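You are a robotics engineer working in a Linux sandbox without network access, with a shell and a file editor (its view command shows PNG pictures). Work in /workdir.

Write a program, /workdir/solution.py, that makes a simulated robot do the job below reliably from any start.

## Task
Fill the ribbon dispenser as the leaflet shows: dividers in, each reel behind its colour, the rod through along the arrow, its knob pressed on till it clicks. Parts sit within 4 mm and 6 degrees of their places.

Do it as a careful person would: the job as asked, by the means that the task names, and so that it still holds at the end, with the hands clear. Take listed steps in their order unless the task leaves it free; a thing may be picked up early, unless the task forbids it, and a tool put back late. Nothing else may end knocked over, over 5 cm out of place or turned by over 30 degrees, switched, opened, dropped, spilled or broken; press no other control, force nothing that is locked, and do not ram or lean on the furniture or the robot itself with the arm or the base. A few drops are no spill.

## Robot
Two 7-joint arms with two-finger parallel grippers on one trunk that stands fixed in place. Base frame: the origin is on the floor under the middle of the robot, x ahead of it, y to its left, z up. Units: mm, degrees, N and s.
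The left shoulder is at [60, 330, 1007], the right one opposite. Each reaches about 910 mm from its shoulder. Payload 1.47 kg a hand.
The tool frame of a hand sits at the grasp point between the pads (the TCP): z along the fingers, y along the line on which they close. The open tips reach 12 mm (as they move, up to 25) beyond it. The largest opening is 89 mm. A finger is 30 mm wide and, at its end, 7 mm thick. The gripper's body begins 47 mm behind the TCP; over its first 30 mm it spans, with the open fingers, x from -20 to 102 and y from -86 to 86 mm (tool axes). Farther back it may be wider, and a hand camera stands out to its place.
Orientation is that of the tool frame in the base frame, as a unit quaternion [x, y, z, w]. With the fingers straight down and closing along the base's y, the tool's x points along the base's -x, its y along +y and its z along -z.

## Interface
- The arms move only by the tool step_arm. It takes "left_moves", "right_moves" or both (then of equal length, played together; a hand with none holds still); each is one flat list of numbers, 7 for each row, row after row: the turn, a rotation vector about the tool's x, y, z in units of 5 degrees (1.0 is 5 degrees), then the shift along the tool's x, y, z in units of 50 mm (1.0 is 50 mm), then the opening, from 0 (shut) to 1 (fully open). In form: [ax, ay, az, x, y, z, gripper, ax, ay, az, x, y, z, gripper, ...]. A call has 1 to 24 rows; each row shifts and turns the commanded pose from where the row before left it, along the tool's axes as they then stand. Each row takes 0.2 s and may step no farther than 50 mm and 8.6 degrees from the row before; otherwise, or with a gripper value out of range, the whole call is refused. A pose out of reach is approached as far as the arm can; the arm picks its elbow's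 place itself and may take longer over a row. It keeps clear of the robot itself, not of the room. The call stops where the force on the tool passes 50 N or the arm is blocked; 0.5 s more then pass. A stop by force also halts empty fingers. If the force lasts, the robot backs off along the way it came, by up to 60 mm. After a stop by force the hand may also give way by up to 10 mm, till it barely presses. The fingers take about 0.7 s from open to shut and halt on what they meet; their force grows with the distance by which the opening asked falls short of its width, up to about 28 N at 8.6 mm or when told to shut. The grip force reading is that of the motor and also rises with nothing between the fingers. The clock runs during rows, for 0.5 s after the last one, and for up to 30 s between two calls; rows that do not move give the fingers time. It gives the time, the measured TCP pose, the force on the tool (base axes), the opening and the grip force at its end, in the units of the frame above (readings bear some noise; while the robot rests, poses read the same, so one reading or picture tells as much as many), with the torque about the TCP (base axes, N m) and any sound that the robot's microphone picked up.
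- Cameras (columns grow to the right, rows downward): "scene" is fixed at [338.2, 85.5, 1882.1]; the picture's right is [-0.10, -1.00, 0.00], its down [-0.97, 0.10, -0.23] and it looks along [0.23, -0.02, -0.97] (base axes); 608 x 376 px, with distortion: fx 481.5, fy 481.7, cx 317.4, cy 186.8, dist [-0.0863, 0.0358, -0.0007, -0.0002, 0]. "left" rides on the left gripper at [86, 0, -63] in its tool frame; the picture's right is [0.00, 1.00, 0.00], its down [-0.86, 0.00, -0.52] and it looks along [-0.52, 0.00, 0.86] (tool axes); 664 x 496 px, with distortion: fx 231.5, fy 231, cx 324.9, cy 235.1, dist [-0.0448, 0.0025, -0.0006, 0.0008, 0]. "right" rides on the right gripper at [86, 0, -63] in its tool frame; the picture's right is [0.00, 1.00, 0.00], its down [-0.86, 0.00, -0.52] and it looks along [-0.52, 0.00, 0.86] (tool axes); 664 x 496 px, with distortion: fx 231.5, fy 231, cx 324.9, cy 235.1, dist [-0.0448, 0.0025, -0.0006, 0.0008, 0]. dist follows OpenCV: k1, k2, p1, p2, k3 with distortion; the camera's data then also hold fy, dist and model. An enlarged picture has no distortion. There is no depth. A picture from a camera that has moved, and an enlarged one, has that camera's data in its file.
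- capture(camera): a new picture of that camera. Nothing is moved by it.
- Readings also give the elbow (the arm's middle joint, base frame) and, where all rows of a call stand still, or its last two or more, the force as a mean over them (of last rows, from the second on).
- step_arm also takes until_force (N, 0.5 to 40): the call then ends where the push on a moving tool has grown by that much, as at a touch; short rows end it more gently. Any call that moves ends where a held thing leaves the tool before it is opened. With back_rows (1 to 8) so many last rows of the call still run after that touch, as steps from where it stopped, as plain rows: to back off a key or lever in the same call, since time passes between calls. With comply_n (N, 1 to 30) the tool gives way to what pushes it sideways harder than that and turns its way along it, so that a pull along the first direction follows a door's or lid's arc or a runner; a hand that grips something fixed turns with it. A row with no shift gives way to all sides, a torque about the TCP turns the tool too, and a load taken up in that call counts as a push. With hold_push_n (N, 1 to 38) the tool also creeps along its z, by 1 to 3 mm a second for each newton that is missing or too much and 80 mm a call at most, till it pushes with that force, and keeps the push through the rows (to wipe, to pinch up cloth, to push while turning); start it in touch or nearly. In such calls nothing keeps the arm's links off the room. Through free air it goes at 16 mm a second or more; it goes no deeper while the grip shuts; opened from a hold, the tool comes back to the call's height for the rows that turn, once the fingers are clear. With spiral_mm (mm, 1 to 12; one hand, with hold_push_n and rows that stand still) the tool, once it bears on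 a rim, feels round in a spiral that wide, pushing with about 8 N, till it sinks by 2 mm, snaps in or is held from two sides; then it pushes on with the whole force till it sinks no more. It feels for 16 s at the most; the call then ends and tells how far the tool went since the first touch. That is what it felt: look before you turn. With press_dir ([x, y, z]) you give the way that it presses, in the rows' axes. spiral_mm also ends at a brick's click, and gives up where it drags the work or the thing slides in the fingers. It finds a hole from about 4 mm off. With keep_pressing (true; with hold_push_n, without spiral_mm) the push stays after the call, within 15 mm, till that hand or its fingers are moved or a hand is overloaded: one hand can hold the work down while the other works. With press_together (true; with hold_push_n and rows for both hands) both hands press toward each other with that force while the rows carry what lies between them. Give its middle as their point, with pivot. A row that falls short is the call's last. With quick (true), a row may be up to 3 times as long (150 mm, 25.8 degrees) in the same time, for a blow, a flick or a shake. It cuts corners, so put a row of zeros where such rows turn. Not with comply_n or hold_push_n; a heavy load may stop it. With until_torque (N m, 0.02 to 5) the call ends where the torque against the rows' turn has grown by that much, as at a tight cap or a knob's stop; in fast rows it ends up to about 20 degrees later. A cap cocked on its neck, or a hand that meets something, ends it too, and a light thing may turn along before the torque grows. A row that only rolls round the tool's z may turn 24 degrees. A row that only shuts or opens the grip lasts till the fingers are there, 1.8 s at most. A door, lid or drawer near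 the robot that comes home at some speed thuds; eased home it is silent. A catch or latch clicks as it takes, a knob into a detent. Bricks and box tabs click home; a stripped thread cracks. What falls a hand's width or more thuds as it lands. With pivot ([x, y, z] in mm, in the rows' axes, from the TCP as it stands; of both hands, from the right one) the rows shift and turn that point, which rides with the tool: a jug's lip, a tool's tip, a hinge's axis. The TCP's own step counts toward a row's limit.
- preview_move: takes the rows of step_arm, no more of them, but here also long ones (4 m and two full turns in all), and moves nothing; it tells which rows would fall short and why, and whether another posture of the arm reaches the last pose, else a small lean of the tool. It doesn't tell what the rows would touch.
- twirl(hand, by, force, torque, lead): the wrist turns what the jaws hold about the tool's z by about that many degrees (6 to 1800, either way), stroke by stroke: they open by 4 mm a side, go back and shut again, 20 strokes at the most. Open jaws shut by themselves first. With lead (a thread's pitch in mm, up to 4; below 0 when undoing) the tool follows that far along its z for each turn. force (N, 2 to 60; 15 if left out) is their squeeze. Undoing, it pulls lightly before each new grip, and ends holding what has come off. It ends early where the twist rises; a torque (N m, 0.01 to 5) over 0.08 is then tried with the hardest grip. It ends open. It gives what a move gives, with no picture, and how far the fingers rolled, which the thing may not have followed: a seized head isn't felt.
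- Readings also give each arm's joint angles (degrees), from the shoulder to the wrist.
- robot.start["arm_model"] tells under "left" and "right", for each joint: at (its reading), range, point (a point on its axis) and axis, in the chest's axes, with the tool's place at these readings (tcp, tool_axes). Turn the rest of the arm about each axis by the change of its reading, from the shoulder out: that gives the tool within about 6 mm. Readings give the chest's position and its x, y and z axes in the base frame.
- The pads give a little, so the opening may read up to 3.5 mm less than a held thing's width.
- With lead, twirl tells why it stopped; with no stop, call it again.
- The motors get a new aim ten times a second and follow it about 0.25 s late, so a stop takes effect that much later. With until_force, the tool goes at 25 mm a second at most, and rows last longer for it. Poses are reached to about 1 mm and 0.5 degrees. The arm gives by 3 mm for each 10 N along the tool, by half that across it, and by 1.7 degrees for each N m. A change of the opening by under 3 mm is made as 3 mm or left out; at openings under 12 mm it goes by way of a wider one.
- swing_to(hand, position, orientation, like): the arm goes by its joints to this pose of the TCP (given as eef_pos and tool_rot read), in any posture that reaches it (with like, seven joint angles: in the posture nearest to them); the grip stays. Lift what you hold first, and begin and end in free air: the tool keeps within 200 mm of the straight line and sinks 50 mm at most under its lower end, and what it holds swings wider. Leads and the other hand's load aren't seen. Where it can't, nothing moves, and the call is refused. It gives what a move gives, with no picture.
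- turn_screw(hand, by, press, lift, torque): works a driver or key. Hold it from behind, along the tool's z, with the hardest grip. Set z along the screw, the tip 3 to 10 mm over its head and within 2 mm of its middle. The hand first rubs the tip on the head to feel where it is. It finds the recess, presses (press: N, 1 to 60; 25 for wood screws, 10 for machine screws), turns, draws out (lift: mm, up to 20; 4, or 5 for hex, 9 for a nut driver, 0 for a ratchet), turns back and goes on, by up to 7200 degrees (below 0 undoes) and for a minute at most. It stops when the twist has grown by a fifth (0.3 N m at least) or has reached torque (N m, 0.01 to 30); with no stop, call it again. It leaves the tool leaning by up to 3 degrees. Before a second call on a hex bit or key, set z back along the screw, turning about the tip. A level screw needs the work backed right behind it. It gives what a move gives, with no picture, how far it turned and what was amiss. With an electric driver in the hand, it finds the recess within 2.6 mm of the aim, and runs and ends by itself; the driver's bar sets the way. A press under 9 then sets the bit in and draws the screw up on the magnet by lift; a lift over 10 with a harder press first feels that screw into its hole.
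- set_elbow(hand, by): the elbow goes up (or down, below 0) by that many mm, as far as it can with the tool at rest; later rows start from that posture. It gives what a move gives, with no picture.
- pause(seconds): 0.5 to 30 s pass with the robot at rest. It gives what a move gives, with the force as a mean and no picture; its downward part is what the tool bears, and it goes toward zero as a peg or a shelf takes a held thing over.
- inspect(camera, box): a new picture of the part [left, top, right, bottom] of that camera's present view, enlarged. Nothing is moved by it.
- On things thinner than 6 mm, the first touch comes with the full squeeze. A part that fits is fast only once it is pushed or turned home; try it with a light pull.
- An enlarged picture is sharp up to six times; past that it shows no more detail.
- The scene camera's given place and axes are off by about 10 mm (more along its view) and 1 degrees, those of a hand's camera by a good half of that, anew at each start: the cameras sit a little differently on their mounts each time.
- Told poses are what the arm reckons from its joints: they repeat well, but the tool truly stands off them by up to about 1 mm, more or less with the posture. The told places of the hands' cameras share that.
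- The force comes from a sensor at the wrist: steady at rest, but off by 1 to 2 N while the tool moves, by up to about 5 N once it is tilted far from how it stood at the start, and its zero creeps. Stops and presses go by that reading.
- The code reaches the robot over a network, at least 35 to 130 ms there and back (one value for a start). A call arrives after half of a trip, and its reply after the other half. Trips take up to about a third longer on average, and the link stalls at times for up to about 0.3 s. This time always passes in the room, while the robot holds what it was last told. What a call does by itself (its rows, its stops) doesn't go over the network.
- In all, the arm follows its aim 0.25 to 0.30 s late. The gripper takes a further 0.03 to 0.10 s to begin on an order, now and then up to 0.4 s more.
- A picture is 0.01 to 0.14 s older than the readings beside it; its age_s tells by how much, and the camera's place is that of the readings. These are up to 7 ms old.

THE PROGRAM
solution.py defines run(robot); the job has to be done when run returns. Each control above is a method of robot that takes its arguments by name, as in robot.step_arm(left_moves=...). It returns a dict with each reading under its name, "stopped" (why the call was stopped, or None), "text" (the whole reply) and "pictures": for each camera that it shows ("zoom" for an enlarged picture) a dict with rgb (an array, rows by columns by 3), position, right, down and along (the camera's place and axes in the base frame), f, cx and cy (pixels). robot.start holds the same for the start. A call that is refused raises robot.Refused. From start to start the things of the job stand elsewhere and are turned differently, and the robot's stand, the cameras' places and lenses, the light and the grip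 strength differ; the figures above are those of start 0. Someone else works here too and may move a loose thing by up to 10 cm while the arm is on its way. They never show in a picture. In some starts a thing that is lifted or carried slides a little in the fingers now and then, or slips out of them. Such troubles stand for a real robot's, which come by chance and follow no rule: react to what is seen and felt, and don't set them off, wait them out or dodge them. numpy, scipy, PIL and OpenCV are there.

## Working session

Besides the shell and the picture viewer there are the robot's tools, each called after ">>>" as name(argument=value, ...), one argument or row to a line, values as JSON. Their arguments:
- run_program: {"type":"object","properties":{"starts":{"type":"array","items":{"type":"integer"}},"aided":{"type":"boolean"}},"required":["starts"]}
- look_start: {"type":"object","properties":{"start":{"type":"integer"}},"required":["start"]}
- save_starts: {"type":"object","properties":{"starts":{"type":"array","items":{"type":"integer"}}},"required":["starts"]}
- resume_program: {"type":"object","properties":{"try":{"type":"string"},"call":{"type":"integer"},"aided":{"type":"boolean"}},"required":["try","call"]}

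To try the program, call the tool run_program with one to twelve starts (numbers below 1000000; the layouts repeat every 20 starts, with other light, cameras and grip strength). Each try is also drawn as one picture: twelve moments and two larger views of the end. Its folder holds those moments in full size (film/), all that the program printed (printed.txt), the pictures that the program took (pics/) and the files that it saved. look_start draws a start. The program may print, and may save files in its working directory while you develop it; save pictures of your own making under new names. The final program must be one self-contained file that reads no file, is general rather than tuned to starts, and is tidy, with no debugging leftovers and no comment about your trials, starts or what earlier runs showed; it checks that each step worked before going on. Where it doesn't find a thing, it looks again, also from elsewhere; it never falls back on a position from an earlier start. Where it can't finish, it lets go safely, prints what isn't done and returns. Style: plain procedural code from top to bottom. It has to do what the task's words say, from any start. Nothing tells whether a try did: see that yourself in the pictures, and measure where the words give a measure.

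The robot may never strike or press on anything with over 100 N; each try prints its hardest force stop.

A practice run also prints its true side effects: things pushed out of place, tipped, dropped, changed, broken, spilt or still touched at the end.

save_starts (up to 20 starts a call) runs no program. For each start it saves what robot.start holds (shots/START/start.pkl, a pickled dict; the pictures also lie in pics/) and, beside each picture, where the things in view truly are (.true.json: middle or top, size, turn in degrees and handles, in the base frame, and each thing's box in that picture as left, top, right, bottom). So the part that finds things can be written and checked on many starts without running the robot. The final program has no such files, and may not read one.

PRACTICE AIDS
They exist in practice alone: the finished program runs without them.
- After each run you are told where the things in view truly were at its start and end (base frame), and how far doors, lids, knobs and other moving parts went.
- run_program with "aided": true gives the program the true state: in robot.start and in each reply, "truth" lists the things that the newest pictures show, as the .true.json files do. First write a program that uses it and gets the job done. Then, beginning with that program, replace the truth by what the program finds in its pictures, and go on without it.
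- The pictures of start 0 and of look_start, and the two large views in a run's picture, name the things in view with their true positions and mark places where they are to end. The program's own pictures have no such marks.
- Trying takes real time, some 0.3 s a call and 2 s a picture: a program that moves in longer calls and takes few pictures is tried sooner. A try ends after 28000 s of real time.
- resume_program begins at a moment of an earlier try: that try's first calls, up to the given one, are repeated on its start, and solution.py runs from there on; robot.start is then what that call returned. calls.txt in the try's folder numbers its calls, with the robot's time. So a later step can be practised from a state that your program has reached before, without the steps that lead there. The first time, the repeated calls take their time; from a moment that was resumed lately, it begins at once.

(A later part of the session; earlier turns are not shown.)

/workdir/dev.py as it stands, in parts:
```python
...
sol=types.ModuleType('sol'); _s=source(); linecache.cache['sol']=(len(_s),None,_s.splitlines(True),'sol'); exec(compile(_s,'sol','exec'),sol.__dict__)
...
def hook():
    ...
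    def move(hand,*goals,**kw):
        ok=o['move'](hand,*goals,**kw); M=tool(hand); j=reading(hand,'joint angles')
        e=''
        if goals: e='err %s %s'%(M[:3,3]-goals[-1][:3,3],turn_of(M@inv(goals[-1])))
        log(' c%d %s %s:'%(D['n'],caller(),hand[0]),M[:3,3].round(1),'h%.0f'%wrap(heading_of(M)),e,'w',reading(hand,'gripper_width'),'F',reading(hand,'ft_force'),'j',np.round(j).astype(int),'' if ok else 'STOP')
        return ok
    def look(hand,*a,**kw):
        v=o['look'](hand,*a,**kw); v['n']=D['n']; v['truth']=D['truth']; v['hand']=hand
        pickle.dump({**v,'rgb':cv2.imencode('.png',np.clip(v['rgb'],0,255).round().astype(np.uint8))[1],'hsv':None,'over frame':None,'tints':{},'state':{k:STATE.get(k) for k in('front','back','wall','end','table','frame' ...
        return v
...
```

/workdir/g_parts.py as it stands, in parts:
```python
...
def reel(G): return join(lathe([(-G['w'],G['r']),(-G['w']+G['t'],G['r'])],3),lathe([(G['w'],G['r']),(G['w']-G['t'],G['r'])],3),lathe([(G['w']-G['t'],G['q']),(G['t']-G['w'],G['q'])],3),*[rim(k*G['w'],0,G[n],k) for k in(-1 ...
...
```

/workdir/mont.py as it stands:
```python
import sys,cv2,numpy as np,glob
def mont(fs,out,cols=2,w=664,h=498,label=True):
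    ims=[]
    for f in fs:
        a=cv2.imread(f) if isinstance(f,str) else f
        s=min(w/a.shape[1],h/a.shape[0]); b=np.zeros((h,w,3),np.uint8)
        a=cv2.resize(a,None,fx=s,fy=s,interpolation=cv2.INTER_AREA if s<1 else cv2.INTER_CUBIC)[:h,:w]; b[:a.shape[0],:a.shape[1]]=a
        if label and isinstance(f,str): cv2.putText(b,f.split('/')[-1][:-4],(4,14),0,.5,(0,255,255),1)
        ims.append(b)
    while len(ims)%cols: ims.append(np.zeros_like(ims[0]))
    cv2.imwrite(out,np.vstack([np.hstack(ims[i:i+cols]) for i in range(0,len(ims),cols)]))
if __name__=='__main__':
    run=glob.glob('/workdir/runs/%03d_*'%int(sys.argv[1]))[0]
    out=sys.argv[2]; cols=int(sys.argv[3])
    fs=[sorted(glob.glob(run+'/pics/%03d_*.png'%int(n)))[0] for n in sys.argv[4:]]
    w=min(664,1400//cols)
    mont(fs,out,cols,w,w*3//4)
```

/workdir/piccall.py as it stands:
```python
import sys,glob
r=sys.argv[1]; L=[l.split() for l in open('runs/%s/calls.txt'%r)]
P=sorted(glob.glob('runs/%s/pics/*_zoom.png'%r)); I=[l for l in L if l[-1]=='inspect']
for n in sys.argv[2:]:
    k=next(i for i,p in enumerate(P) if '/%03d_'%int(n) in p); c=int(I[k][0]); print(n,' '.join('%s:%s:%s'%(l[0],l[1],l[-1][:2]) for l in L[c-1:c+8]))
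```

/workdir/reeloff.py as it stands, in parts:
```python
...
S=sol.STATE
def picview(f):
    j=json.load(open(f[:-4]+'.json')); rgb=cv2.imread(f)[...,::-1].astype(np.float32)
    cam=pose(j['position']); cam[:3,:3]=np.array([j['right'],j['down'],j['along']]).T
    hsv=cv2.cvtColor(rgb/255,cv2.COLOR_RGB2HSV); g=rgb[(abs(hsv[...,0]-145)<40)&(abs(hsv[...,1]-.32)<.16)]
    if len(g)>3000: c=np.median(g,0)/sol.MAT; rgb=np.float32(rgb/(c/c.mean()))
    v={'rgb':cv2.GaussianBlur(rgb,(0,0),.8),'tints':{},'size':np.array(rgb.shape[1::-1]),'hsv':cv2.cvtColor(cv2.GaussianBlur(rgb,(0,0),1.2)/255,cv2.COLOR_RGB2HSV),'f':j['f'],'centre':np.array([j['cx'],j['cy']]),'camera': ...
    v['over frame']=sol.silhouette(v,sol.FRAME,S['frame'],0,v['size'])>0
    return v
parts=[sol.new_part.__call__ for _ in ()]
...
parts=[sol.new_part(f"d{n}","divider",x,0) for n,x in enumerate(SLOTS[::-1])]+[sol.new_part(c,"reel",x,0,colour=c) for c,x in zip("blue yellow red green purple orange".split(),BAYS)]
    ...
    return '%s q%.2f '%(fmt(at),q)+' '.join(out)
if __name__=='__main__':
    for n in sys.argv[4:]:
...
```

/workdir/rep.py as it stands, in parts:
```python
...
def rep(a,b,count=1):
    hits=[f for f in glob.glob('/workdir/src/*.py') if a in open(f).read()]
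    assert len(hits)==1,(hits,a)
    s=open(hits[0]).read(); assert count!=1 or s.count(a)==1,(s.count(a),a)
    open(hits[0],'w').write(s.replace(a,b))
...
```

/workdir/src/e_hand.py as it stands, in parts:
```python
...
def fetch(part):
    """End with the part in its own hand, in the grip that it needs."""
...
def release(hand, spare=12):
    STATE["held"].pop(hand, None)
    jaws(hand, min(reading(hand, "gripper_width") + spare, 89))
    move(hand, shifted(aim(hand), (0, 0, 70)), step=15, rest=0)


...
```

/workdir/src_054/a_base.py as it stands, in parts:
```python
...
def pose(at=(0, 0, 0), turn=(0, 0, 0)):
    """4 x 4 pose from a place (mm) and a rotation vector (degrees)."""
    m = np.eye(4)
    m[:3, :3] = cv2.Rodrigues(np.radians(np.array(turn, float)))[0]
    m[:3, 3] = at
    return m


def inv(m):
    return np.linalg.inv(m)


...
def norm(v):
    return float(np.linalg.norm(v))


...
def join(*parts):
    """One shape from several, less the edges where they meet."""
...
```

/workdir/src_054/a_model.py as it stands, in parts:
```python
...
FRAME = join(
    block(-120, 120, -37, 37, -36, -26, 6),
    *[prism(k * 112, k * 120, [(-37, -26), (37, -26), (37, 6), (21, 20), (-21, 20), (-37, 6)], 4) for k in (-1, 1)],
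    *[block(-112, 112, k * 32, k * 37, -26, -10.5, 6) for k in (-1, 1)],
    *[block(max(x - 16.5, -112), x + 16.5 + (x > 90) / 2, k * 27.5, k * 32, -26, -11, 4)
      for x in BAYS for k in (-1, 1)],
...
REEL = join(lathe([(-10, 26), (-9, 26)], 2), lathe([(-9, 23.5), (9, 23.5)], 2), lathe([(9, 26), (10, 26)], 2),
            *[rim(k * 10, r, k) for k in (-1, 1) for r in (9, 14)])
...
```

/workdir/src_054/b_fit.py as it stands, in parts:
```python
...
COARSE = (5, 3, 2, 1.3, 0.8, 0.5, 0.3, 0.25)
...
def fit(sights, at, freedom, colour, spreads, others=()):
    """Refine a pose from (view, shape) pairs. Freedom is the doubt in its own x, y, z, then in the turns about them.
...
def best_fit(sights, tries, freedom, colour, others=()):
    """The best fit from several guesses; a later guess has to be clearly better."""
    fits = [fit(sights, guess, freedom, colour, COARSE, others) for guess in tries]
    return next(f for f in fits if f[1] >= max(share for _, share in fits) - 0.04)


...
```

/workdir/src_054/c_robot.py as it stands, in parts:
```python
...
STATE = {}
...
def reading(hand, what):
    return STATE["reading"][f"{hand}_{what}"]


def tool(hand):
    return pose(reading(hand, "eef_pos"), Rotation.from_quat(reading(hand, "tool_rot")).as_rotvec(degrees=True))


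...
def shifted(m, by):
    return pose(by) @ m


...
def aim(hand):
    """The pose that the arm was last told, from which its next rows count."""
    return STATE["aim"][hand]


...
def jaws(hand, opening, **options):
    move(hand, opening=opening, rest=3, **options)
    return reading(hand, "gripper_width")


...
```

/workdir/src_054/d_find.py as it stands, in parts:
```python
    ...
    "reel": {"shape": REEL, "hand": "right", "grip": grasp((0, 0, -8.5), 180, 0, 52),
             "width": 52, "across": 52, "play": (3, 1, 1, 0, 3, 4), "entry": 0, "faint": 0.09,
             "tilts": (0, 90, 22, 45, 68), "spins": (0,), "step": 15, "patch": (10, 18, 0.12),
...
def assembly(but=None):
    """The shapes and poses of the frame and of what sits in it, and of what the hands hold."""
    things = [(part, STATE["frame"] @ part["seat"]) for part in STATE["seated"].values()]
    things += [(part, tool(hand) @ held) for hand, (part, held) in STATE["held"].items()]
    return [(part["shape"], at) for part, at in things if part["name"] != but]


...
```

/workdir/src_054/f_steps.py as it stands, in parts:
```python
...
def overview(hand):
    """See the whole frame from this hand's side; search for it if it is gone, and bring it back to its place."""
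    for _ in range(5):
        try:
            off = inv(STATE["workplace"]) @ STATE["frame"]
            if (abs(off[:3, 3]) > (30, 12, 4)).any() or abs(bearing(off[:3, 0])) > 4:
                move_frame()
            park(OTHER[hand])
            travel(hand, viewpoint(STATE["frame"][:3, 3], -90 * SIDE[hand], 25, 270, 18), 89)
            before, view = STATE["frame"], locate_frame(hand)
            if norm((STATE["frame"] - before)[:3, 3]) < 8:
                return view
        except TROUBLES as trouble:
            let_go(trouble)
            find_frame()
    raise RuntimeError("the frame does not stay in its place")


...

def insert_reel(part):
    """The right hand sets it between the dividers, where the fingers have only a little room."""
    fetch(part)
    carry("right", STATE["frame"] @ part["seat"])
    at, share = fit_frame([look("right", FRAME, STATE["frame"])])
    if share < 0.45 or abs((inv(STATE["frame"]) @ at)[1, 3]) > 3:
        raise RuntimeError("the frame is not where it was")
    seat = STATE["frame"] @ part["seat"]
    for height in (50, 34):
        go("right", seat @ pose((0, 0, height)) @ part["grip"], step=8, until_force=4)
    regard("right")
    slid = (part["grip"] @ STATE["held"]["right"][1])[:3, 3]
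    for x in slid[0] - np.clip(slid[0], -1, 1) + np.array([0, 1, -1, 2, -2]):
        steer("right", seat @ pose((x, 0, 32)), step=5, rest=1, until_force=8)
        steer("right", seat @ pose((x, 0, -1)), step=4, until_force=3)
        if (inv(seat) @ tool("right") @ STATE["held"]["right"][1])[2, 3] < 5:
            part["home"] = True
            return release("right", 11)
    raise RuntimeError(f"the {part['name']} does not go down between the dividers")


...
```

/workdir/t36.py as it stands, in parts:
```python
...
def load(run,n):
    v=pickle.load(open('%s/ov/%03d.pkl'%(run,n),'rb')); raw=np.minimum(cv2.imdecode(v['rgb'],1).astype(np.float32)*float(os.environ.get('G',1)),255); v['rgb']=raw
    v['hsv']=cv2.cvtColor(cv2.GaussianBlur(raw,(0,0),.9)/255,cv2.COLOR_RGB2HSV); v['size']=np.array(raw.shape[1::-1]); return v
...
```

```bash
cd /workdir && for f in runs/0[45][0-9]_*/log.txt runs/03[0-9]_*/log.txt; do s=$(echo $f | sed 's/.*start//; s/\/.*//'); w=$(grep -m1 '<< workplace' $f | sed 's/.*\[//; s/|.*//'); fr=$(grep -m1 "('front'" $f | sed "s/<< //"); echo "$((s%20)) $w $fr"; done | sort -n | awk '!s[$1]++'
```

```text
0 538.7 24.0 776.0 [('front', 437), ('back', 788), ('wall', 684), ('end', -643)]
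1 493.8 -68.0 775.5 [('front', 289), ('back', 664), ('wall', 584), ('end', -739)]
2 542.9 26.0 775.5 [('front', 337), ('back', 720), ('wall', 684), ('end', -643)]
3 488.7 -126.0 776.0 [('front', 389), ('back', 780), ('wall', 536), ('end', -791)]
4 489.2 82.0 775.6 [('front', 389), ('back', 744), ('wall', 732), ('end', -591)]
5 492.9 -122.0 774.7 [('front', 285), ('back', 656), ('wall', 536), ('end', -791)]
6 593.5 -24.0 776.0 [('front', 389), ('back', 768), ('wall', 636), ('end', -691)]
7 588.5 -110.0 776.3 [('front', 489), ('back', 865), ('wall', 536), ('end', -791)]
8 538.9 -66.0 775.9 [('front', 437), ('back', 792), ('wall', 584), ('end', -739)]
9 496.1 -120.0 776.7 [('front', 289), ('back', 668), ('wall', 536), ('end', -791)]
10 541.5 30.0 776.0 [('front', 337), ('back', 720), ('wall', 684), ('end', -639)]
11 592.6 -64.0 776.0 [('front', 389), ('back', 756), ('wall', 584), ('end', -739)]
13 593.9 -72.0 775.2 [('front', 389), ('back', 756), ('wall', 584), ('end', -739)]
14 590.1 22.0 776.0 [('front', 489), ('back', 876), ('wall', 684), ('end', -643)]
16 588.6 -72.0 776.0 [('front', 489), ('back', 852), ('wall', 588), ('end', -739)]
17 539.0 -120.0 776.0 [('front', 437), ('back', 796), ('wall', 536), ('end', -791)]
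18 494.1 82.0 776.0 [('front', 289), ('back', 648), ('wall', 732)]
19 544.3 26.0 776.0 [('front', 341), ('back', 736), ('wall', 684)]
```

```bash
cd /workdir && for n in 531 535 546 548 551 562 565; do echo $n $(cat runs/054_start240/pics/${n}_zoom.json | cut -c1-190); done; python3 piccall.py 054_start240 551 562 565; grep -l "not to be found" runs/*/printed.txt | while read f; do echo "$f $(grep -c 'not to be found' $f) $(tail -1 $f | cut -c1-60)"; done | tail -30; python3 - <<'EOF'
import json,glob
f=sorted(glob.glob('/workdir/shots/0/*.true.json')+glob.glob('/workdir/shots/0/pics/*.true.json'))
print(f)
j=json.load(open(f[-1])); 
for t in (j if isinstance(j,list) else j.get('things',j)):
    if 'reel' in str(t)[:80]: print(t)
EOF
```

```text
531 {"position": [607.4, -353.3, 1014.3], "right": [-0.0007, -1.0, -0.0008], "down": [-0.9601, 0.0005, 0.2799], "along": [-0.2799, 0.001, -0.9601], "f": 1157.8, "cx": 791.4, "cy": 323.5, "age_s"
535 {"position": [560.3, -172.9, 913.1], "right": [1.0, 0.0026, -0.0032], "down": [0.0039, -0.8577, 0.5142], "along": [-0.0014, -0.5142, -0.8577], "f": 956.7, "cx": 321.3, "cy": 192.4, "age_s":
546 {"position": [627.5, -188.8, 1104.6], "right": [0.0011, -1.0, -0.0007], "down": [-0.9609, -0.0012, 0.2767], "along": [-0.2767, 0.0004, -0.9609], "f": 1354.6, "cx": 35.3, "cy": 368.0, "age_s"
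548 {"position": [606.7, -354.1, 1014.5], "right": [-0.0004, -1.0, -0.0025], "down": [-0.9599, -0.0003, 0.2805], "along": [-0.2805, 0.0026, -0.9599], "f": 1174.9, "cx": 790.4, "cy": 332.5, "age_
551 {"position": [608.6, -345.4, 904.0], "right": [-0.9396, -0.0042, 0.3423], "down": [0.1734, 0.8563, 0.4865], "along": [-0.2951, 0.5165, -0.8038], "f": 949.8, "cx": 325.5, "cy": 190.8, "age_s"
562 {"position": [539.9, 17.0, 933.2], "right": [1.0, 0.0032, -0.0017], "down": [0.0035, -0.8547, 0.5191], "along": [0.0002, -0.5191, -0.8547], "f": 352.8, "cx": 315.1, "cy": 392.8, "age_s": 0.0
565 {"position": [539.8, 17.8, 887.1], "right": [1.0, 0.0033, -0.0018], "down": [0.0038, -0.8546, 0.5192], "along": [0.0003, -0.5192, -0.8546], "f": 656.3, "cx": 323.4, "cy": -25.5, "age_s": 0.0
551 498:861.5:in 499:862.8:st 500:865.5:st 501:866.9:st 502:869.4:st 503:872.7:st 504:873.7:sw 505:876.6:st 506:877.7:sw
562 508:880.7:in 509:883.1:st 510:884.8:st 511:884.9:in 512:886.1:st 513:888.8:st 514:890.3:st 515:892.0:st 516:893.0:st
565 511:884.9:in 512:886.1:st 513:888.8:st 514:890.3:st 515:892.0:st 516:893.0:st 517:895.0:sw 518:896.5:st 519:896.6:in
runs/013_start0/printed.txt 7 Stopped: the knob does not go into its place. Not done: knob
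runs/013_start10/printed.txt 6 Stopped: the knob does not go into its place. Not done: knob
runs/013_start2/printed.txt 2 Stopped: the divider 1 does not go into its place. Not done:
runs/013_start3/printed.txt 7 Stopped: the knob does not go into its place. Not done: knob
runs/014_start12/printed.txt 1 The dispenser is filled.
runs/014_start7/printed.txt 1 Stopped: the rod does not go into its place. Not done: knob.
runs/015_start13/printed.txt 8 Stopped: the divider 4 does not go into its place. Not done:
runs/016_start17/printed.txt 6 Stopped: too many troubles. Not done: rod, knob.
runs/018_start1/printed.txt 4 Stopped: the divider 5 does not go into its place. Not done:
runs/018_start16/printed.txt 1 Stopped: the divider 1 does not go into its place. Not done:
runs/020_start1/printed.txt 4 Stopped: the divider 5 does not go into its place. Not done:
runs/020_start3/printed.txt 1 Stopped: the divider 5 does not go into its place. Not done:
runs/021_start5/printed.txt 6 Stopped: too many troubles. Not done: divider 1, divider 2, 
runs/023_start110/printed.txt 5 Stopped: the divider 5 does not go into its place. Not done:
runs/030_start137/printed.txt 7 Stopped: the divider 5 does not go into its place. Not done:
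runs/032_start143/printed.txt 3 (dev stop)
runs/033_start146/printed.txt 7 Stopped: the knob does not go into its place. Not done: knob
runs/050_start225/printed.txt 13 The dispenser is filled.
runs/054_start243/printed.txt 17 Stopped: the divider 5 does not go into its place. Not done:
['/workdir/shots/0/pics/000_left.true.json', '/workdir/shots/0/pics/000_right.true.json', '/workdir/shots/0/pics/000_scene.true.json']
{'name': 'blue satin reel', 'centre': [670.0, -260.0, 771.0], 'size': [52.0, 52.0, 20.0], 'yaw': -180.0, 'tilt': 90, 'foot_top_z': [745.0, 797.0], 'box': [438, 148, 453, 169]}
{'name': 'yellow satin reel', 'centre': [560.0, -335.0, 771.0], 'size': [52.0, 52.0, 20.0], 'yaw': -180.0, 'tilt': 90, 'foot_top_z': [745.0, 797.0], 'box': [476, 188, 493, 210]}
{'name': 'red satin reel', 'centre': [560.0, -185.0, 771.0], 'size': [52.0, 52.0, 20.0], 'yaw': -180.0, 'tilt': 90, 'foot_top_z': [745.0, 797.0], 'box': [416, 195, 430, 217]}
{'name': 'green satin reel', 'centre': [670.0, -185.0, 771.0], 'size': [52.0, 52.0, 20.0], 'yaw': -180.0, 'tilt': 90, 'foot_top_z': [745.0, 797.0], 'box': [409, 150, 422, 173]}
{'name': 'purple satin reel', 'centre': [670.0, -335.0, 771.0], 'size': [52.0, 52.0, 20.0], 'yaw': -180.0, 'tilt': 90, 'foot_top_z': [745.0, 797.0], 'box': [468, 144, 484, 166]}
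{'name': 'orange satin reel', 'centre': [560.0, -260.0, 771.0], 'size': [52.0, 52.0, 20.0], 'yaw': -180.0, 'tilt': 90, 'foot_top_z': [745.0, 797.0], 'box': [446, 191, 462, 214]}
```

```bash
cd /workdir && nproc && cat > t68.py <<'EOF'
import sys,json,glob,pickle
from multiprocessing import Pool
from reeloff import *
cv2.setNumThreads(1)
def job(run):
    P=sorted(glob.glob(run+'/pics/*_zoom.json'),key=lambda p:int(p.split('/')[-1].split('_')[0]))
    O=[]
    for p in P:
        j=json.load(open(p))
        if abs(j['along'][0])<.03 and abs(abs(j['along'][1])-.205)<.02 and j['position'][2]>1010: O.append((p,j))
    out=[]
    for p,j in O[-4:]:
        x,y=j['position'][0],j['position'][1]+np.sign(j['along'][1])*110
        S.update(frame=pose((x,y,776),(0,0,-90)),held={},seated={q['name']:q for q in parts})
        v=picview(p[:-5]+'.png')
        at,q=sol.best_fit([(v,FRAME)],[S['frame']@pose((d,0,0)) for d in (0,-8,8,-16,16)],(6,6,4,1,1,3),'frame',sol.assembly('frame')); S['frame']=at
        S['seated']['frame']={'name':'frame','shape':FRAME,'seat':pose()}
        for r in parts[5:]:
            seat=at@r['seat']; row=[p,q,r['name']]
            for y0,fy in ((0,1),(0,3),(-3.5,1),(3.5,1)):
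                m,sh=sol.fit([(v,REEL)],seat@pose((0,y0,0)),(3,fy,1,0,3,4),r['colour'],COARSE[1:],sol.assembly(r['name']))
                o=inv(seat)@m; row.append((o[0,3],o[1,3],sh))
            out.append(row)
    return out
if __name__=='__main__':
    runs=[r for n in('034','036','038','039','054','051','052') for r in glob.glob('runs/%s_*'%n) if 'filled' in open(r+'/printed.txt').read()]
    with Pool(8) as pool: R=sum(pool.map(job,runs),[])
    pickle.dump(R,open('my/reeloff.pkl','wb')); print(len(runs),len(R))
    for p,q,n,*f in R:
        if max(abs(a[1]) for a in f[:2])>1.6 or any(abs(a[1])>2.5 and a[2]>f[0][2] for a in f[2:]):
            print(p[5:-10].replace('_start',':').replace('/pics/',' '),'%.2f'%q,n,' '.join('%.1f,%.1f(%.2f)'%a for a in f))
EOF
time python3 t68.py 2>&1 | tail -70
```

```text
2
58 1392
034:204 574 0.21 blue -0.0,1.7(0.55) -0.0,2.0(0.56) -0.1,-3.4(0.40) -0.0,2.2(0.58)
034:204 574 0.21 yellow 0.1,1.1(0.24) -1.5,1.9(0.20) 1.0,-3.5(0.07) 0.5,4.3(0.32)
034:204 574 0.21 red -1.3,1.1(0.13) 0.1,3.7(0.24) -0.8,-3.5(0.04) 0.2,3.7(0.24)
034:204 574 0.21 green -0.7,0.9(0.17) -0.3,3.2(0.27) -0.1,-3.4(0.07) 0.2,3.4(0.24)
034:204 574 0.21 purple -0.8,0.7(0.13) 0.3,2.8(0.24) -0.6,-3.5(0.03) 0.4,3.1(0.24)
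034:204 574 0.21 orange 0.2,0.2(0.13) 1.7,1.9(0.21) -0.3,-3.5(0.04) 1.4,2.6(0.21)
034:204 583 0.98 blue 0.2,2.2(0.87) 0.2,2.3(0.87) 0.2,-3.1(0.66) 0.2,2.4(0.87)
034:204 635 0.98 blue -1.5,2.3(0.82) -1.5,2.4(0.81) -0.2,-2.3(0.17) -1.6,2.4(0.80)
034:207 598 0.98 blue 2.1,1.9(0.89) 2.1,1.9(0.90) 2.1,-3.0(0.65) 2.1,2.0(0.89)
034:207 608 0.97 blue 1.1,1.9(0.84) 1.1,1.9(0.84) 1.7,-3.2(0.43) 1.1,2.0(0.84)
034:207 661 0.99 blue -0.2,2.0(0.75) -0.3,2.1(0.71) 1.2,-2.5(0.12) -0.4,2.2(0.70)
036:215 463 0.98 blue -1.5,1.7(0.72) -1.6,1.8(0.73) -0.0,-0.3(0.44) -1.8,1.9(0.75)
036:215 577 0.95 blue -0.2,2.1(0.85) -0.2,2.3(0.86) -0.2,-3.3(0.65) -0.2,2.9(0.85)
036:215 587 0.97 blue -0.1,1.9(0.89) -0.1,2.1(0.88) -0.1,-3.3(0.63) -0.1,2.2(0.89)
036:215 641 0.98 blue -1.5,2.2(0.74) -1.6,2.3(0.76) -0.2,0.1(0.40) -1.8,2.3(0.75)
036:213 468 1.00 blue -0.9,2.5(0.84) -0.9,2.5(0.85) -0.6,-2.4(0.12) -1.0,2.6(0.87)
036:213 539 0.92 blue -1.3,2.5(0.87) -1.4,2.9(0.86) -1.3,-3.3(0.59) -1.4,3.0(0.86)
036:213 549 0.93 blue -1.3,2.5(0.86) -1.3,2.8(0.85) -1.3,-3.3(0.60) -1.3,2.8(0.87)
036:213 600 0.99 blue -1.0,3.1(0.79) -1.1,3.2(0.78) 0.1,-3.1(0.08) -1.1,3.3(0.83)
036:210 469 0.97 blue -0.5,-1.7(0.83) -0.5,-1.8(0.85) -0.6,-1.9(0.85) -0.6,-1.5(0.80)
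036:210 540 0.98 blue 0.8,-2.0(0.91) 0.8,-2.1(0.92) 0.8,-2.1(0.92) 0.8,3.2(0.67)
036:210 549 0.99 blue 0.9,-2.0(0.91) 0.9,-2.1(0.91) 0.9,-2.2(0.91) 0.9,3.2(0.67)
036:210 600 1.00 blue -0.3,-2.0(0.80) -0.3,-2.1(0.80) -0.3,-2.1(0.83) 0.9,2.6(0.16)
038:236 598 0.92 blue 0.7,1.6(0.92) 0.7,1.7(0.91) 0.7,-3.2(0.66) 0.7,1.8(0.92)
038:236 607 0.94 blue 0.8,1.6(0.93) 0.8,1.7(0.93) 0.8,-3.1(0.68) 0.8,1.8(0.93)
038:236 661 0.99 blue -1.1,1.8(0.81) -1.2,1.8(0.80) 0.1,-0.3(0.41) -1.3,1.9(0.80)
038:239 606 0.47 green -2.8,-1.0(0.20) 1.2,-2.1(0.12) 0.9,-3.6(0.20) -2.6,3.3(0.01)
038:239 606 0.47 purple -3.7,-0.2(0.48) -4.6,-3.5(0.51) -4.6,-3.5(0.51) -5.2,2.8(0.28)
038:239 606 0.47 orange -0.9,-0.2(0.41) -0.8,-0.2(0.56) -1.7,-3.6(0.67) -0.8,3.2(0.37)
038:231 611 0.98 blue -0.2,1.5(0.77) -0.3,1.6(0.76) 0.2,-0.4(0.41) -0.3,1.7(0.79)
039:226 540 0.97 blue 0.4,1.6(0.85) 0.4,1.7(0.87) 1.6,-3.2(0.61) 0.4,1.8(0.82)
039:226 600 1.00 orange -0.0,-1.7(0.77) -0.0,-1.7(0.77) -0.0,-1.8(0.78) -1.1,3.2(0.50)
054:240 573 0.88 orange 0.2,-0.3(0.18) 0.3,-3.9(0.26) 0.3,-3.9(0.26) 0.2,3.2(0.13)
054:240 673 0.93 orange -0.4,-1.6(0.36) 1.1,-4.0(0.62) 1.2,-4.0(0.63) 1.1,2.8(0.10)
054:240 721 0.91 orange 0.8,0.5(0.30) 0.8,4.0(0.52) 0.9,-3.4(0.18) 0.8,4.0(0.52)
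051:225 691 0.51 orange 1.3,0.5(0.09) 1.9,-1.7(0.17) 1.8,-3.8(0.13) 1.0,3.4(0.13)
051:1056 711 0.79 orange 0.2,-0.6(0.15) 0.2,-0.7(0.19) 0.2,-3.1(0.18) 1.4,3.4(0.08)
051:1005 437 0.11 red -5.4,-1.0(0.55) -5.2,-1.9(0.55) -5.0,-2.2(0.54) -4.1,2.1(0.14)
051:1005 437 0.11 green -0.1,0.2(0.06) -0.1,0.3(0.06) -0.6,-3.2(0.06) -1.0,3.0(0.11)
051:1005 464 0.14 red -5.4,-0.6(0.52) -5.2,-1.8(0.58) -5.1,-2.1(0.52) -4.4,0.3(0.42)
051:1005 464 0.14 green 0.1,0.3(0.08) 0.1,0.4(0.08) -0.5,-3.1(0.05) -0.7,2.9(0.09)
051:1005 464 0.14 orange -0.9,0.1(0.12) -1.0,0.3(0.11) -0.9,-3.6(0.14) -0.9,3.3(0.16)
051:1005 585 0.13 yellow 0.8,-0.0(0.13) 0.8,-0.1(0.10) -2.3,-2.6(0.09) -1.6,3.3(0.18)
051:1005 585 0.13 red -5.7,-1.1(0.53) -5.3,-1.7(0.59) -4.9,-2.0(0.51) -4.8,0.1(0.41)
051:1005 585 0.13 green -0.1,0.3(0.06) -0.1,0.4(0.08) -0.6,-3.0(0.06) -1.0,2.9(0.09)
051:1005 585 0.13 orange 0.3,0.1(0.01) 0.2,0.3(0.01) -0.6,-3.6(0.09) -0.8,3.3(0.07)
052:1017 533 0.95 blue 1.3,-1.9(0.85) 1.3,-2.0(0.84) 1.3,-2.1(0.84) 2.4,3.1(0.63)
052:1017 563 0.95 blue 1.3,-1.9(0.88) 1.4,-2.0(0.89) 1.3,-2.0(0.88) 2.4,3.1(0.63)
052:1017 635 0.95 blue 1.3,-1.9(0.87) 1.3,-1.9(0.88) 2.5,-2.0(0.90) 2.4,3.1(0.64)
052:1017 717 0.98 blue 0.6,-2.0(0.80) 0.3,-2.1(0.81) 0.3,-2.1(0.83) 1.0,2.4(0.16)
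052:1065 541 0.98 blue -1.3,2.0(0.82) -1.3,2.0(0.82) 0.3,0.0(0.46) -1.4,2.1(0.83)
052:1065 610 0.95 blue 0.9,2.7(0.83) 0.9,2.8(0.82) 0.8,-3.2(0.61) 0.9,2.9(0.82)
052:1065 648 0.97 blue -0.8,2.7(0.79) -1.3,2.8(0.81) -0.2,-2.4(0.16) -0.3,2.9(0.83)
052:1065 700 0.98 blue -1.3,2.6(0.83) -1.5,2.7(0.84) -0.3,-2.5(0.14) -1.5,2.8(0.82)
real	2m38.293s
user	4m56.566s
sys	0m1.881s
```

```bash
cd /workdir && cat devmode.sh devrun.py final.sh rep.py lg.sh; cat inject_off.json inject_knob.json
```

```text
#!/bin/bash
cd /workdir; cp devrun.py solution.py
import sys; sys.path.insert(0,'/workdir')
import dev; dev.hook()
def run(robot):
    try: dev.sol.run(robot)
    except KeyboardInterrupt: pass
#!/bin/bash
cd /workdir; cat src/*.py > solution.py; python -c "import solution" && wc -l solution.py
import glob,re
def rep(a,b,count=1):
    hits=[f for f in glob.glob('/workdir/src/*.py') if a in open(f).read()]
    assert len(hits)==1,(hits,a)
    s=open(hits[0]).read(); assert count!=1 or s.count(a)==1,(s.count(a),a)
    open(hits[0],'w').write(s.replace(a,b))
def fn(name,new):
    """replace a whole function ('' deletes it)"""
    for f in glob.glob('/workdir/src/*.py'):
        s=open(f).read(); m=re.search(r'^def %s\(.*?(?=^\S|\Z)'%name,s,re.S|re.M)
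        if m:
            tail=re.search(r'\n*\Z',m.group(0)).group(0)
            open(f,'w').write(s[:m.start()]+(new.strip('\n')+tail if new else '')+s[m.end():]); return
    raise KeyError(name)
#!/bin/bash
# lg.sh RUN START FROM TO : compact log
awk "/$3/,/${4:-ZZZZ}/" /workdir/runs/$(printf %03d $1)_start$2/log.txt | grep -v -E '^ c[0-9]+ (travel|calibrate|release) ' | sed 's/the force on the tool changed.*got/F/; s/ j \[.*\]//; s/\] \[[^]]*\] w/] w/; s/ moved \[[^]]*\]//; s/ vs truth/ vs/; s/  */ /g' | cut -c1-${W:-170}
{"seed":1,"divider":0.4,"lift":0,"carry":1,"end":0.65,"max":2,"stop":"insert_reel"}
{"seed":5,"divider":0,"reel":0,"knob":0.6,"rod":0,"lift":1,"carry":1,"end":0.5,"max":1}
```

```bash
cd /workdir && python3 - <<'EOF'
from rep import *
rep('"width": 52, "across": 52, "play": (3, 1, 1, 0, 3, 4)','"width": 52, "across": 52, "play": (3, 3, 1, 0, 3, 4)')
rep('''            if norm((STATE["frame"] - before)[:3, 3]) < 8:
                return view
''','''            if norm((STATE["frame"] - before)[:3, 3]) < 8:
                STATE["seen by"] = hand
                return view
''')
rep('''def insert_reel(part):
    """The right hand sets it between the dividers, where the fingers have only a little room."""
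    fetch(part)
''','''def settle(part):
    """Open the fingers round the seated reel. If it rolls aside, they shut again to bring it back to the middle."""
    seat, opening = tool("right") @ STATE["held"].pop("right")[1], reading("right", "gripper_width") + 11
    jaws("right", opening)
    for _ in range(2):
        view = look("right", REEL, seat, 12)
        at, share = fit([(view, REEL)], seat, (2, 4, 1, 0, 1, 1), part["colour"], COARSE, assembly(part["name"]))
        if share < 0.35 or abs((inv(seat) @ at)[1, 3]) < 1.3:
            break
        jaws("right", 0)
        jaws("right", opening)
    move("right", shifted(aim("right"), (0, 0, 70)), step=15, rest=0)


def insert_reel(part):
    """The right hand sets it between the dividers, where the fingers have only a little room.
    It goes by its own view of the frame, as the two arms differ a little."""
    if STATE["seen by"] != "right":
        overview("right")
    fetch(part)
''')
rep('''            part["home"] = True
            return release("right", 11)
''','''            part["home"] = True
            return settle(part)
''')
EOF
cat > solution.py <<'EOF'
import sys; sys.path.insert(0,'/workdir')
import dev; dev.hook()
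sol=dev.sol
SPIN={'blue':20,'yellow':-15,'red':12,'green':-18,'purple':7,'orange':15}
wg=sol.working_grips
def working_grips(part,at):
    G=wg(part,at)
    if part['kind']!='reel' or part['taken']: return G
    G=[g for g in G if g[2][2,2]>0.999]
    s=sol.pose(turn=(SPIN[part['colour']],0,0))
    return [(c-10,h,m@s,g,w,r) for c,h,m,g,w,r in G]
sol.working_grips=working_grips
ins=sol.install
def install(part,parts):
    if part['kind']=='divider': sol.STATE['seated'][part['name']]={**part,'seat':sol.pose((0,0,-300))}; return
    if part['kind']=='rod': raise KeyboardInterrupt
    return ins(part,[p for p in parts if p['kind']=='reel'])
sol.install=install
def run(robot):
    try: dev.sol.run(robot)
    except KeyboardInterrupt: pass
EOF
```

```text
(no output)
```

>>> run_program(
  starts=[240,213],
  aided=true,
)

```text
start 240: the program ran to its end; ended at 575 s after 345 calls; force stops 0; side effects: none; picture: runs/055_start240/film.png
truly, at the start (base frame, mm): dispenser frame middle [581.0, -10.0, 768.0], turned 153.0 degrees; ribbon divider middle [687.0, 426.0, 768.0], turned -90.0 degrees; ribbon divider middle [687.0, 378.0, 768.0], turned -90.0 degrees; ribbon divider middle [687.0, 330.0, 768.0], turned -90.0 degrees; ribbon divider middle [687.0, 282.0, 768.0], turned -90.0 degrees; ribbon divider middle [687.0, 234.0, 768.0], turned -90.0 degrees; blue satin reel middle [670.0, -260.0, 771.0], turned -180.0 degrees; yellow satin reel middle [560.0, -335.0, 771.0], turned -180.0 degrees; red satin reel middle [560.0, -185.0, 771.0], turned 180.0 degrees; green satin reel middle [670.0, -185.0, 771.0], turned 180.0 degrees; purple satin reel middle [670.0, -335.0, 771.0], turned -180.0 degrees; orange satin reel middle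 [560.0, -260.0, 771.0], turned 180.0 degrees; ribbon rod middle [594.0, 330.0, 763.0], turned 0.0 degrees; rod end knob middle [535.0, 290.0, 762.0], turned -82.0 degrees; white reel tray middle [630.0, -260.0, 746.0], turned -90.0 degrees; pink parts tray middle [635.0, 330.0, 752.0], turned -90.0 degrees
truly, at the end (base frame, mm): dispenser frame middle [540.0, 25.0, 768.0], turned -90.0 degrees; ribbon divider middle [687.0, 426.0, 768.0], turned -90.0 degrees; ribbon divider middle [687.0, 378.0, 768.0], turned -90.0 degrees; ribbon divider middle [687.0, 330.0, 768.0], turned -90.0 degrees; ribbon divider middle [687.0, 282.0, 768.0], turned -90.0 degrees; ribbon divider middle [687.0, 234.0, 768.0], turned -90.0 degrees; blue satin reel middle [542.0, 120.0, 776.0], turned -180.0 degrees; yellow satin reel middle [540.0, 82.0, 776.0], turned 0.0 degrees; red satin reel middle [540.0, 44.0, 776.0], turned -180.0 degrees; green satin reel middle [542.0, 6.0, 776.0], turned 0.0 degrees; purple satin reel middle [540.0, -33.0, 776.0], turned 180.0 degrees; orange satin reel middle [541.0, -70.0, 776.0], turned 180.0 degrees; ribbon rod middle [594.0, 330.0, 763.0], turned 0.0 degrees; rod end knob middle [535.0, 290.0, 762.0], turned -82.0 degrees; white reel tray middle [629.0, -260.0, 746.0], turned -90.0 degrees; pink parts tray middle [635.0, 330.0, 752.0], turned -90.0 degrees
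Trouble: the orange reel is not where it was.

start 213: the program ran to its end; ended at 447 s after 267 calls; force stops 0; side effects: none; picture: runs/055_start213/film.png
truly, at the start (base frame, mm): dispenser frame middle [513.0, -79.0, 768.0], turned -40.0 degrees; ribbon divider middle [637.0, 326.0, 768.0], turned -90.0 degrees; ribbon divider middle [637.0, 278.0, 768.0], turned -90.0 degrees; ribbon divider middle [637.0, 230.0, 768.0], turned -90.0 degrees; ribbon divider middle [637.0, 182.0, 768.0], turned -90.0 degrees; ribbon divider middle [637.0, 134.0, 768.0], turned -90.0 degrees; blue satin reel middle [616.0, -354.0, 771.0], turned 176.0 degrees; yellow satin reel middle [501.0, -421.0, 771.0], turned 176.0 degrees; red satin reel middle [511.0, -272.0, 771.0], turned 176.0 degrees; green satin reel middle [621.0, -279.0, 771.0], turned 176.0 degrees; purple satin reel middle [611.0, -429.0, 771.0], turned 176.0 degrees; orange satin reel middle [506.0, -347.0, 771.0], turned 176.0 degrees; ribbon rod middle [544.0, 230.0, 763.0], turned 0.0 degrees; rod end knob middle [485.0, 190.0, 762.0], turned -82.0 degrees; white reel tray middle [576.0, -351.0, 746.0], turned -94.0 degrees
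truly, at the end (base frame, mm): dispenser frame middle [595.0, -69.0, 768.0], turned -90.0 degrees; ribbon divider middle [637.0, 326.0, 768.0], turned -90.0 degrees; ribbon divider middle [637.0, 278.0, 768.0], turned -90.0 degrees; ribbon divider middle [637.0, 230.0, 768.0], turned -90.0 degrees; ribbon divider middle [637.0, 182.0, 768.0], turned -90.0 degrees; ribbon divider middle [637.0, 134.0, 768.0], turned -90.0 degrees; blue satin reel middle [594.0, 26.0, 776.0], turned 180.0 degrees; yellow satin reel middle [595.0, -13.0, 776.0], turned 0.0 degrees; red satin reel middle [595.0, -50.0, 776.0], turned -179.0 degrees; green satin reel middle [595.0, -88.0, 776.0], turned 0.0 degrees; purple satin reel middle [595.0, -126.0, 776.0], turned -180.0 degrees; orange satin reel middle [595.0, -164.0, 776.0], turned -180.0 degrees; ribbon rod middle [544.0, 230.0, 763.0], turned 0.0 degrees; rod end knob middle [485.0, 190.0, 762.0], turned -82.0 degrees; white reel tray middle [575.0, -351.0, 746.0], turned -94.0 degrees; ribbon dispenser leaflet middle [855.0, -68.0, 873.0], turned -90.0 degrees
```

```bash
cd /workdir; for s in 240 213; do echo == $s; grep -E 'fit[0-9]+ settle|c[0-9]+ settle|<< check|>> insert_reel|PRINT' runs/055_start$s/log.txt | sed 's/ j \[.*\]//; s/ F \[[^]]*\]//; s/ err .*\] w/ w/; s/  */ /g' | cut -c1-190; done
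```

```text
== 240
>> insert_reel blue reel
 c119 settle r: [540.2 119. 789.1] h90 w 62.6 
 fit22 settle REEL pics [120] q0.95 [538.7 119.3 776.0|-0.2 0.1 -89.9] moved [-0.16 -1.48 -0.49|0.00 0.18 -0.10] vs truth [ 0.7 0.3 -0. ] yaw -180.0 tilt 90
 c121 settle r: [540.2 119. 789.3] h90 w 51.7 
 c122 settle r: [540.2 119. 789.3] h90 w 62.6 
 fit23 settle REEL pics [123] q0.89 [543.9 119.1 776.2|-0.2 0.0 -89.8] moved [0.05 3.72 -0.23|0.00 0.13 0.03] vs truth [-0.1 0.1 0.2] yaw -180.0 tilt 90
 c124 settle r: [540.2 119. 789.1] h90 w 51.7 
 c125 settle r: [540.2 119. 789.1] h90 w 62.6 
 c126 settle r: [540.5 119.3 858.8] h90 w 62.6 
<< check 5 0.97/3.8
<< check 5 0.84/3.8
>> insert_reel blue reel
 c165 settle r: [540.4 120.4 789.4] h90 w 62.6 
 fit32 settle REEL pics [166] q0.97 [537.7 119.3 776.1|0.2 -0.0 -89.9] moved [0.08 -2.76 0.08|0.00 0.01 -0.03] vs truth [0.7 0.3 0.1] yaw -180.0 tilt 90
 c167 settle r: [540.2 120.5 789.6] h90 w 51.7 
 c168 settle r: [540.2 120.5 789.5] h90 w 62.6 
 fit33 settle REEL pics [169] q0.98 [541.6 119.4 776.1|0.2 0.0 -89.8] moved [-0.08 1.11 0.04|-0.00 0.03 -0.01] vs truth [0.6 0.4 0.1] yaw -180.0 tilt 90
 c170 settle r: [540.5 120. 859.5] h90 w 62.6 
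<< check 6 0.93/1.7
>> insert_reel yellow reel
 c196 settle r: [540.2 82. 789.3] h90 w 61.9 
 fit41 settle REEL pics [197] q0.91 [540.2 82.3 776.2|-0.3 0.0 -89.8] moved [-0.20 -0.03 -2.01|0.00 0.07 0.02] vs truth [0.2 0.3 0.2] yaw 0.0 tilt 90
 c198 settle r: [540.3 81.8 859.5] h90 w 61.9 
<< check 7 0.69/1.3 0.88/1.4
>> insert_reel red reel
 c223 settle r: [541.3 43.7 789.2] h90 w 62.6 
 fit49 settle REEL pics [224] q0.96 [544.3 43.9 776.1|-0.1 -0.0 -89.8] moved [0.06 2.96 0.07|0.00 0.36 0.03] vs truth [ 0.3 -0.1 0.1] yaw -180.0 tilt 90
 c225 settle r: [541.3 43.7 789.1] h90 w 51.7 
 c226 settle r: [541.3 43.7 789.1] h90 w 62.6 
 fit50 settle REEL pics [227] q0.96 [543.9 43.9 776.1|-0.1 -0.1 -89.8] moved [0.12 2.60 0.06|-0.00 0.34 0.03] vs truth [-0.1 -0.1 0.1] yaw -180.0 tilt 90
 c228 settle r: [541.3 43.7 789.1] h90 w 51.7 
 c229 settle r: [541.3 43.7 789.1] h90 w 62.6 
 c230 settle r: [541.2 43.6 859.2] h90 w 62.6 
<< check 8 0.81/1.5 0.54/0.7 0.86/1.1
>> insert_reel green reel
 c259 settle r: [541.2 6.5 789.4] h90 w 62.6 
 fit58 settle REEL pics [260] q0.97 [541.7 6.1 776.4|0.0 -0.1 -89.8] moved [0.12 0.43 0.17|-0.00 0.23 -0.01] vs truth [-0.3 0.1 0.4] yaw 0.0 tilt 90
 c261 settle r: [541.1 6.6 858.8] h90 w 62.6 
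<< check 9 0.82/1.5 0.70/0.8 0.70/1.0 0.86/1.3
>> insert_reel purple reel
 c287 settle r: [540.9 -32.5 789. ] h90 w 62.6 
 fit66 settle REEL pics [288] q0.98 [543.6 -32.2 776.3|0.1 0.0 -90.2] moved [-0.00 2.73 -0.82|0.00 0.19 0.08] vs truth [0.6 0.8 0.3] yaw 180.0 tilt 90
 c289 settle r: [540.9 -32.5 789. ] h90 w 51.7 
 c290 settle r: [540.8 -32.5 789. ] h90 w 62.6 
 fit67 settle REEL pics [291] q0.88 [536.5 -32.2 776.2|0.1 -0.0 -90.3] moved [0.06 -4.36 -0.89|0.00 0.16 -0.02] vs truth [0.5 0.8 0.2] yaw 180.0 tilt 90
 c292 settle r: [540.8 -32.5 789. ] h90 w 51.7 
 c293 settle r: [540.8 -32.5 789. ] h90 w 62.6 
 c294 settle r: [540.5 -32.3 859.1] h90 w 62.6 
<< check 10 0.81/1.4 0.67/0.8 0.80/1.0 0.77/1.4 0.47/1.0
>> insert_reel orange reel
PRINT Trouble: the orange reel is not where it was.
<< check 10 0.79/1.4 0.68/0.9 0.84/1.0 0.77/1.4 0.49/1.0 0.00/1.1
>> insert_reel orange reel
 c339 settle r: [541.1 -69.7 789.1] h90 w 61.9 
 fit80 settle REEL pics [340] q0.91 [541.0 -70.0 776.1|-0.0 -0.0 -90.2] moved [-0.02 -0.16 -0.59|-0.00 0.17 -0.06] vs truth [ 0. -0. 0.1] yaw 180.0 tilt 90
 c341 settle r: [540.5 -69.3 858.5] h90 w 61.9 
<< check 11 0.82/1.5 0.70/0.7 0.83/1.0 0.75/1.5 0.52/2.3 0.53/1.0
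== 213
>> insert_reel blue reel
 c111 settle r: [594.5 25.9 788.5] h90 w 62.4 
 fit20 settle REEL pics [112] q0.98 [593.4 25.8 775.1|-0.3 0.0 -90.1] moved [0.12 -1.04 0.06|0.00 -0.16 -0.09] vs truth [-0.6 -0.2 -0.9] yaw 180.0 tilt 90
 c113 settle r: [594.1 25.7 858.9] h90 w 62.4 
<< check 6 0.85/1.2
>> insert_reel yellow reel
 c139 settle r: [595.5 -13.7 787.7] h90 w 62.4 
 fit28 settle REEL pics [140] q0.91 [595.3 -13.4 774.8|-0.1 0.0 -89.8] moved [0.04 -0.20 -0.33|-0.00 0.20 0.04] vs truth [-0.7 -0.4 -1.2] yaw 0.0 tilt 90
 c141 settle r: [595.6 -14.3 858. ] h90 w 62.4 
<< check 7 0.53/1.4 0.95/1.6
>> insert_reel red reel
 c166 settle r: [594.2 -50.8 788.4] h90 w 62.8 
 fit36 settle REEL pics [167] q0.94 [597.0 -50.6 775.2|-0.1 0.0 -89.7] moved [-0.20 2.88 0.10|-0.00 -0.01 -0.04] vs truth [ 0. -0.6 -0.8] yaw -180.0 tilt 90
 c168 settle r: [594.3 -50.8 788.4] h90 w 51.5 
 c169 settle r: [594.3 -50.8 788.4] h90 w 62.4 
 fit37 settle REEL pics [170] q0.98 [592.4 -50.9 774.9|-0.1 -0.0 -89.8] moved [0.12 -1.75 -0.22|-0.00 -0.02 -0.12] vs truth [-0.6 0.1 -1.1] yaw -180.0 tilt 90
 c171 settle r: [594.3 -50.8 788.4] h90 w 51.5 
 c172 settle r: [594.3 -50.8 788.4] h90 w 62.8 
 c173 settle r: [593.9 -50.6 858. ] h90 w 62.4 
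<< check 8 0.73/1.3 0.68/1.0 0.85/1.0
>> insert_reel green reel
 c198 settle r: [594.8 -87.9 787.9] h90 w 62.4 
 fit45 settle REEL pics [199] q0.95 [597.3 -87.9 775.2|-0.0 0.0 -90.0] moved [-0.10 2.52 -0.13|-0.00 0.00 0.06] vs truth [-0.7 0.1 -0.8] yaw 0.0 tilt 90
 c200 settle r: [594.8 -87.9 787.9] h90 w 51.5 
 c201 settle r: [594.8 -87.9 788. ] h90 w 62.4 
 fit46 settle REEL pics [202] q0.94 [593.0 -88.0 775.2|-0.0 0.0 -90.0] moved [0.03 -1.73 -0.07|-0.00 0.03 0.03] vs truth [ 0. -0. -0.8] yaw 0.0 tilt 90
 c203 settle r: [594.7 -87.9 787.9] h90 w 51.5 
 c204 settle r: [594.7 -87.9 787.9] h90 w 62.4 
 c205 settle r: [594.8 -87.4 857.8] h90 w 62.4 
<< check 9 0.75/1.3 0.88/1.0 0.63/1.1 0.74/0.9
>> insert_reel purple reel
 c231 settle r: [ 594.8 -127. 787.9] h90 w 62.8 
 fit54 settle REEL pics [232] q0.96 [592.9 -126.5 775.2|-0.0 -0.0 -89.8] moved [-0.01 -1.85 -0.33|0.00 0.16 0.02] vs truth [-0.1 -0.5 -0.8] yaw -180.0 tilt 90
 c233 settle r: [ 594.8 -127. 787.9] h90 w 51.5 
 c234 settle r: [ 594.8 -127. 787.9] h90 w 62.4 
 fit55 settle REEL pics [235] q0.94 [594.6 -126.5 775.2|-0.0 -0.1 -89.6] moved [-0.01 -0.21 -0.36|0.00 0.13 0.24] vs truth [-0.4 -0.5 -0.8] yaw -180.0 tilt 90
 c236 settle r: [ 594.9 -126.7 857.9] h90 w 62.4 
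<< check 10 0.72/1.4 0.85/1.0 0.69/1.0 0.64/0.9 0.51/0.7
>> insert_reel orange reel
 c261 settle r: [ 594.5 -163.9 787.9] h90 w 62.4 
 fit63 settle REEL pics [262] q0.77 [594.6 -163.9 775.0|-0.1 -0.2 -89.8] moved [-0.03 0.19 -0.02|-0.00 0.16 0.08] vs truth [-0.4 0.1 -1. ] yaw -180.0 tilt 90
 c263 settle r: [ 594.1 -163.6 858.1] h90 w 62.4 
<< check 11 0.77/1.3 0.86/1.0 0.77/1.0 0.67/0.9 0.52/0.6 0.58/0.7
```

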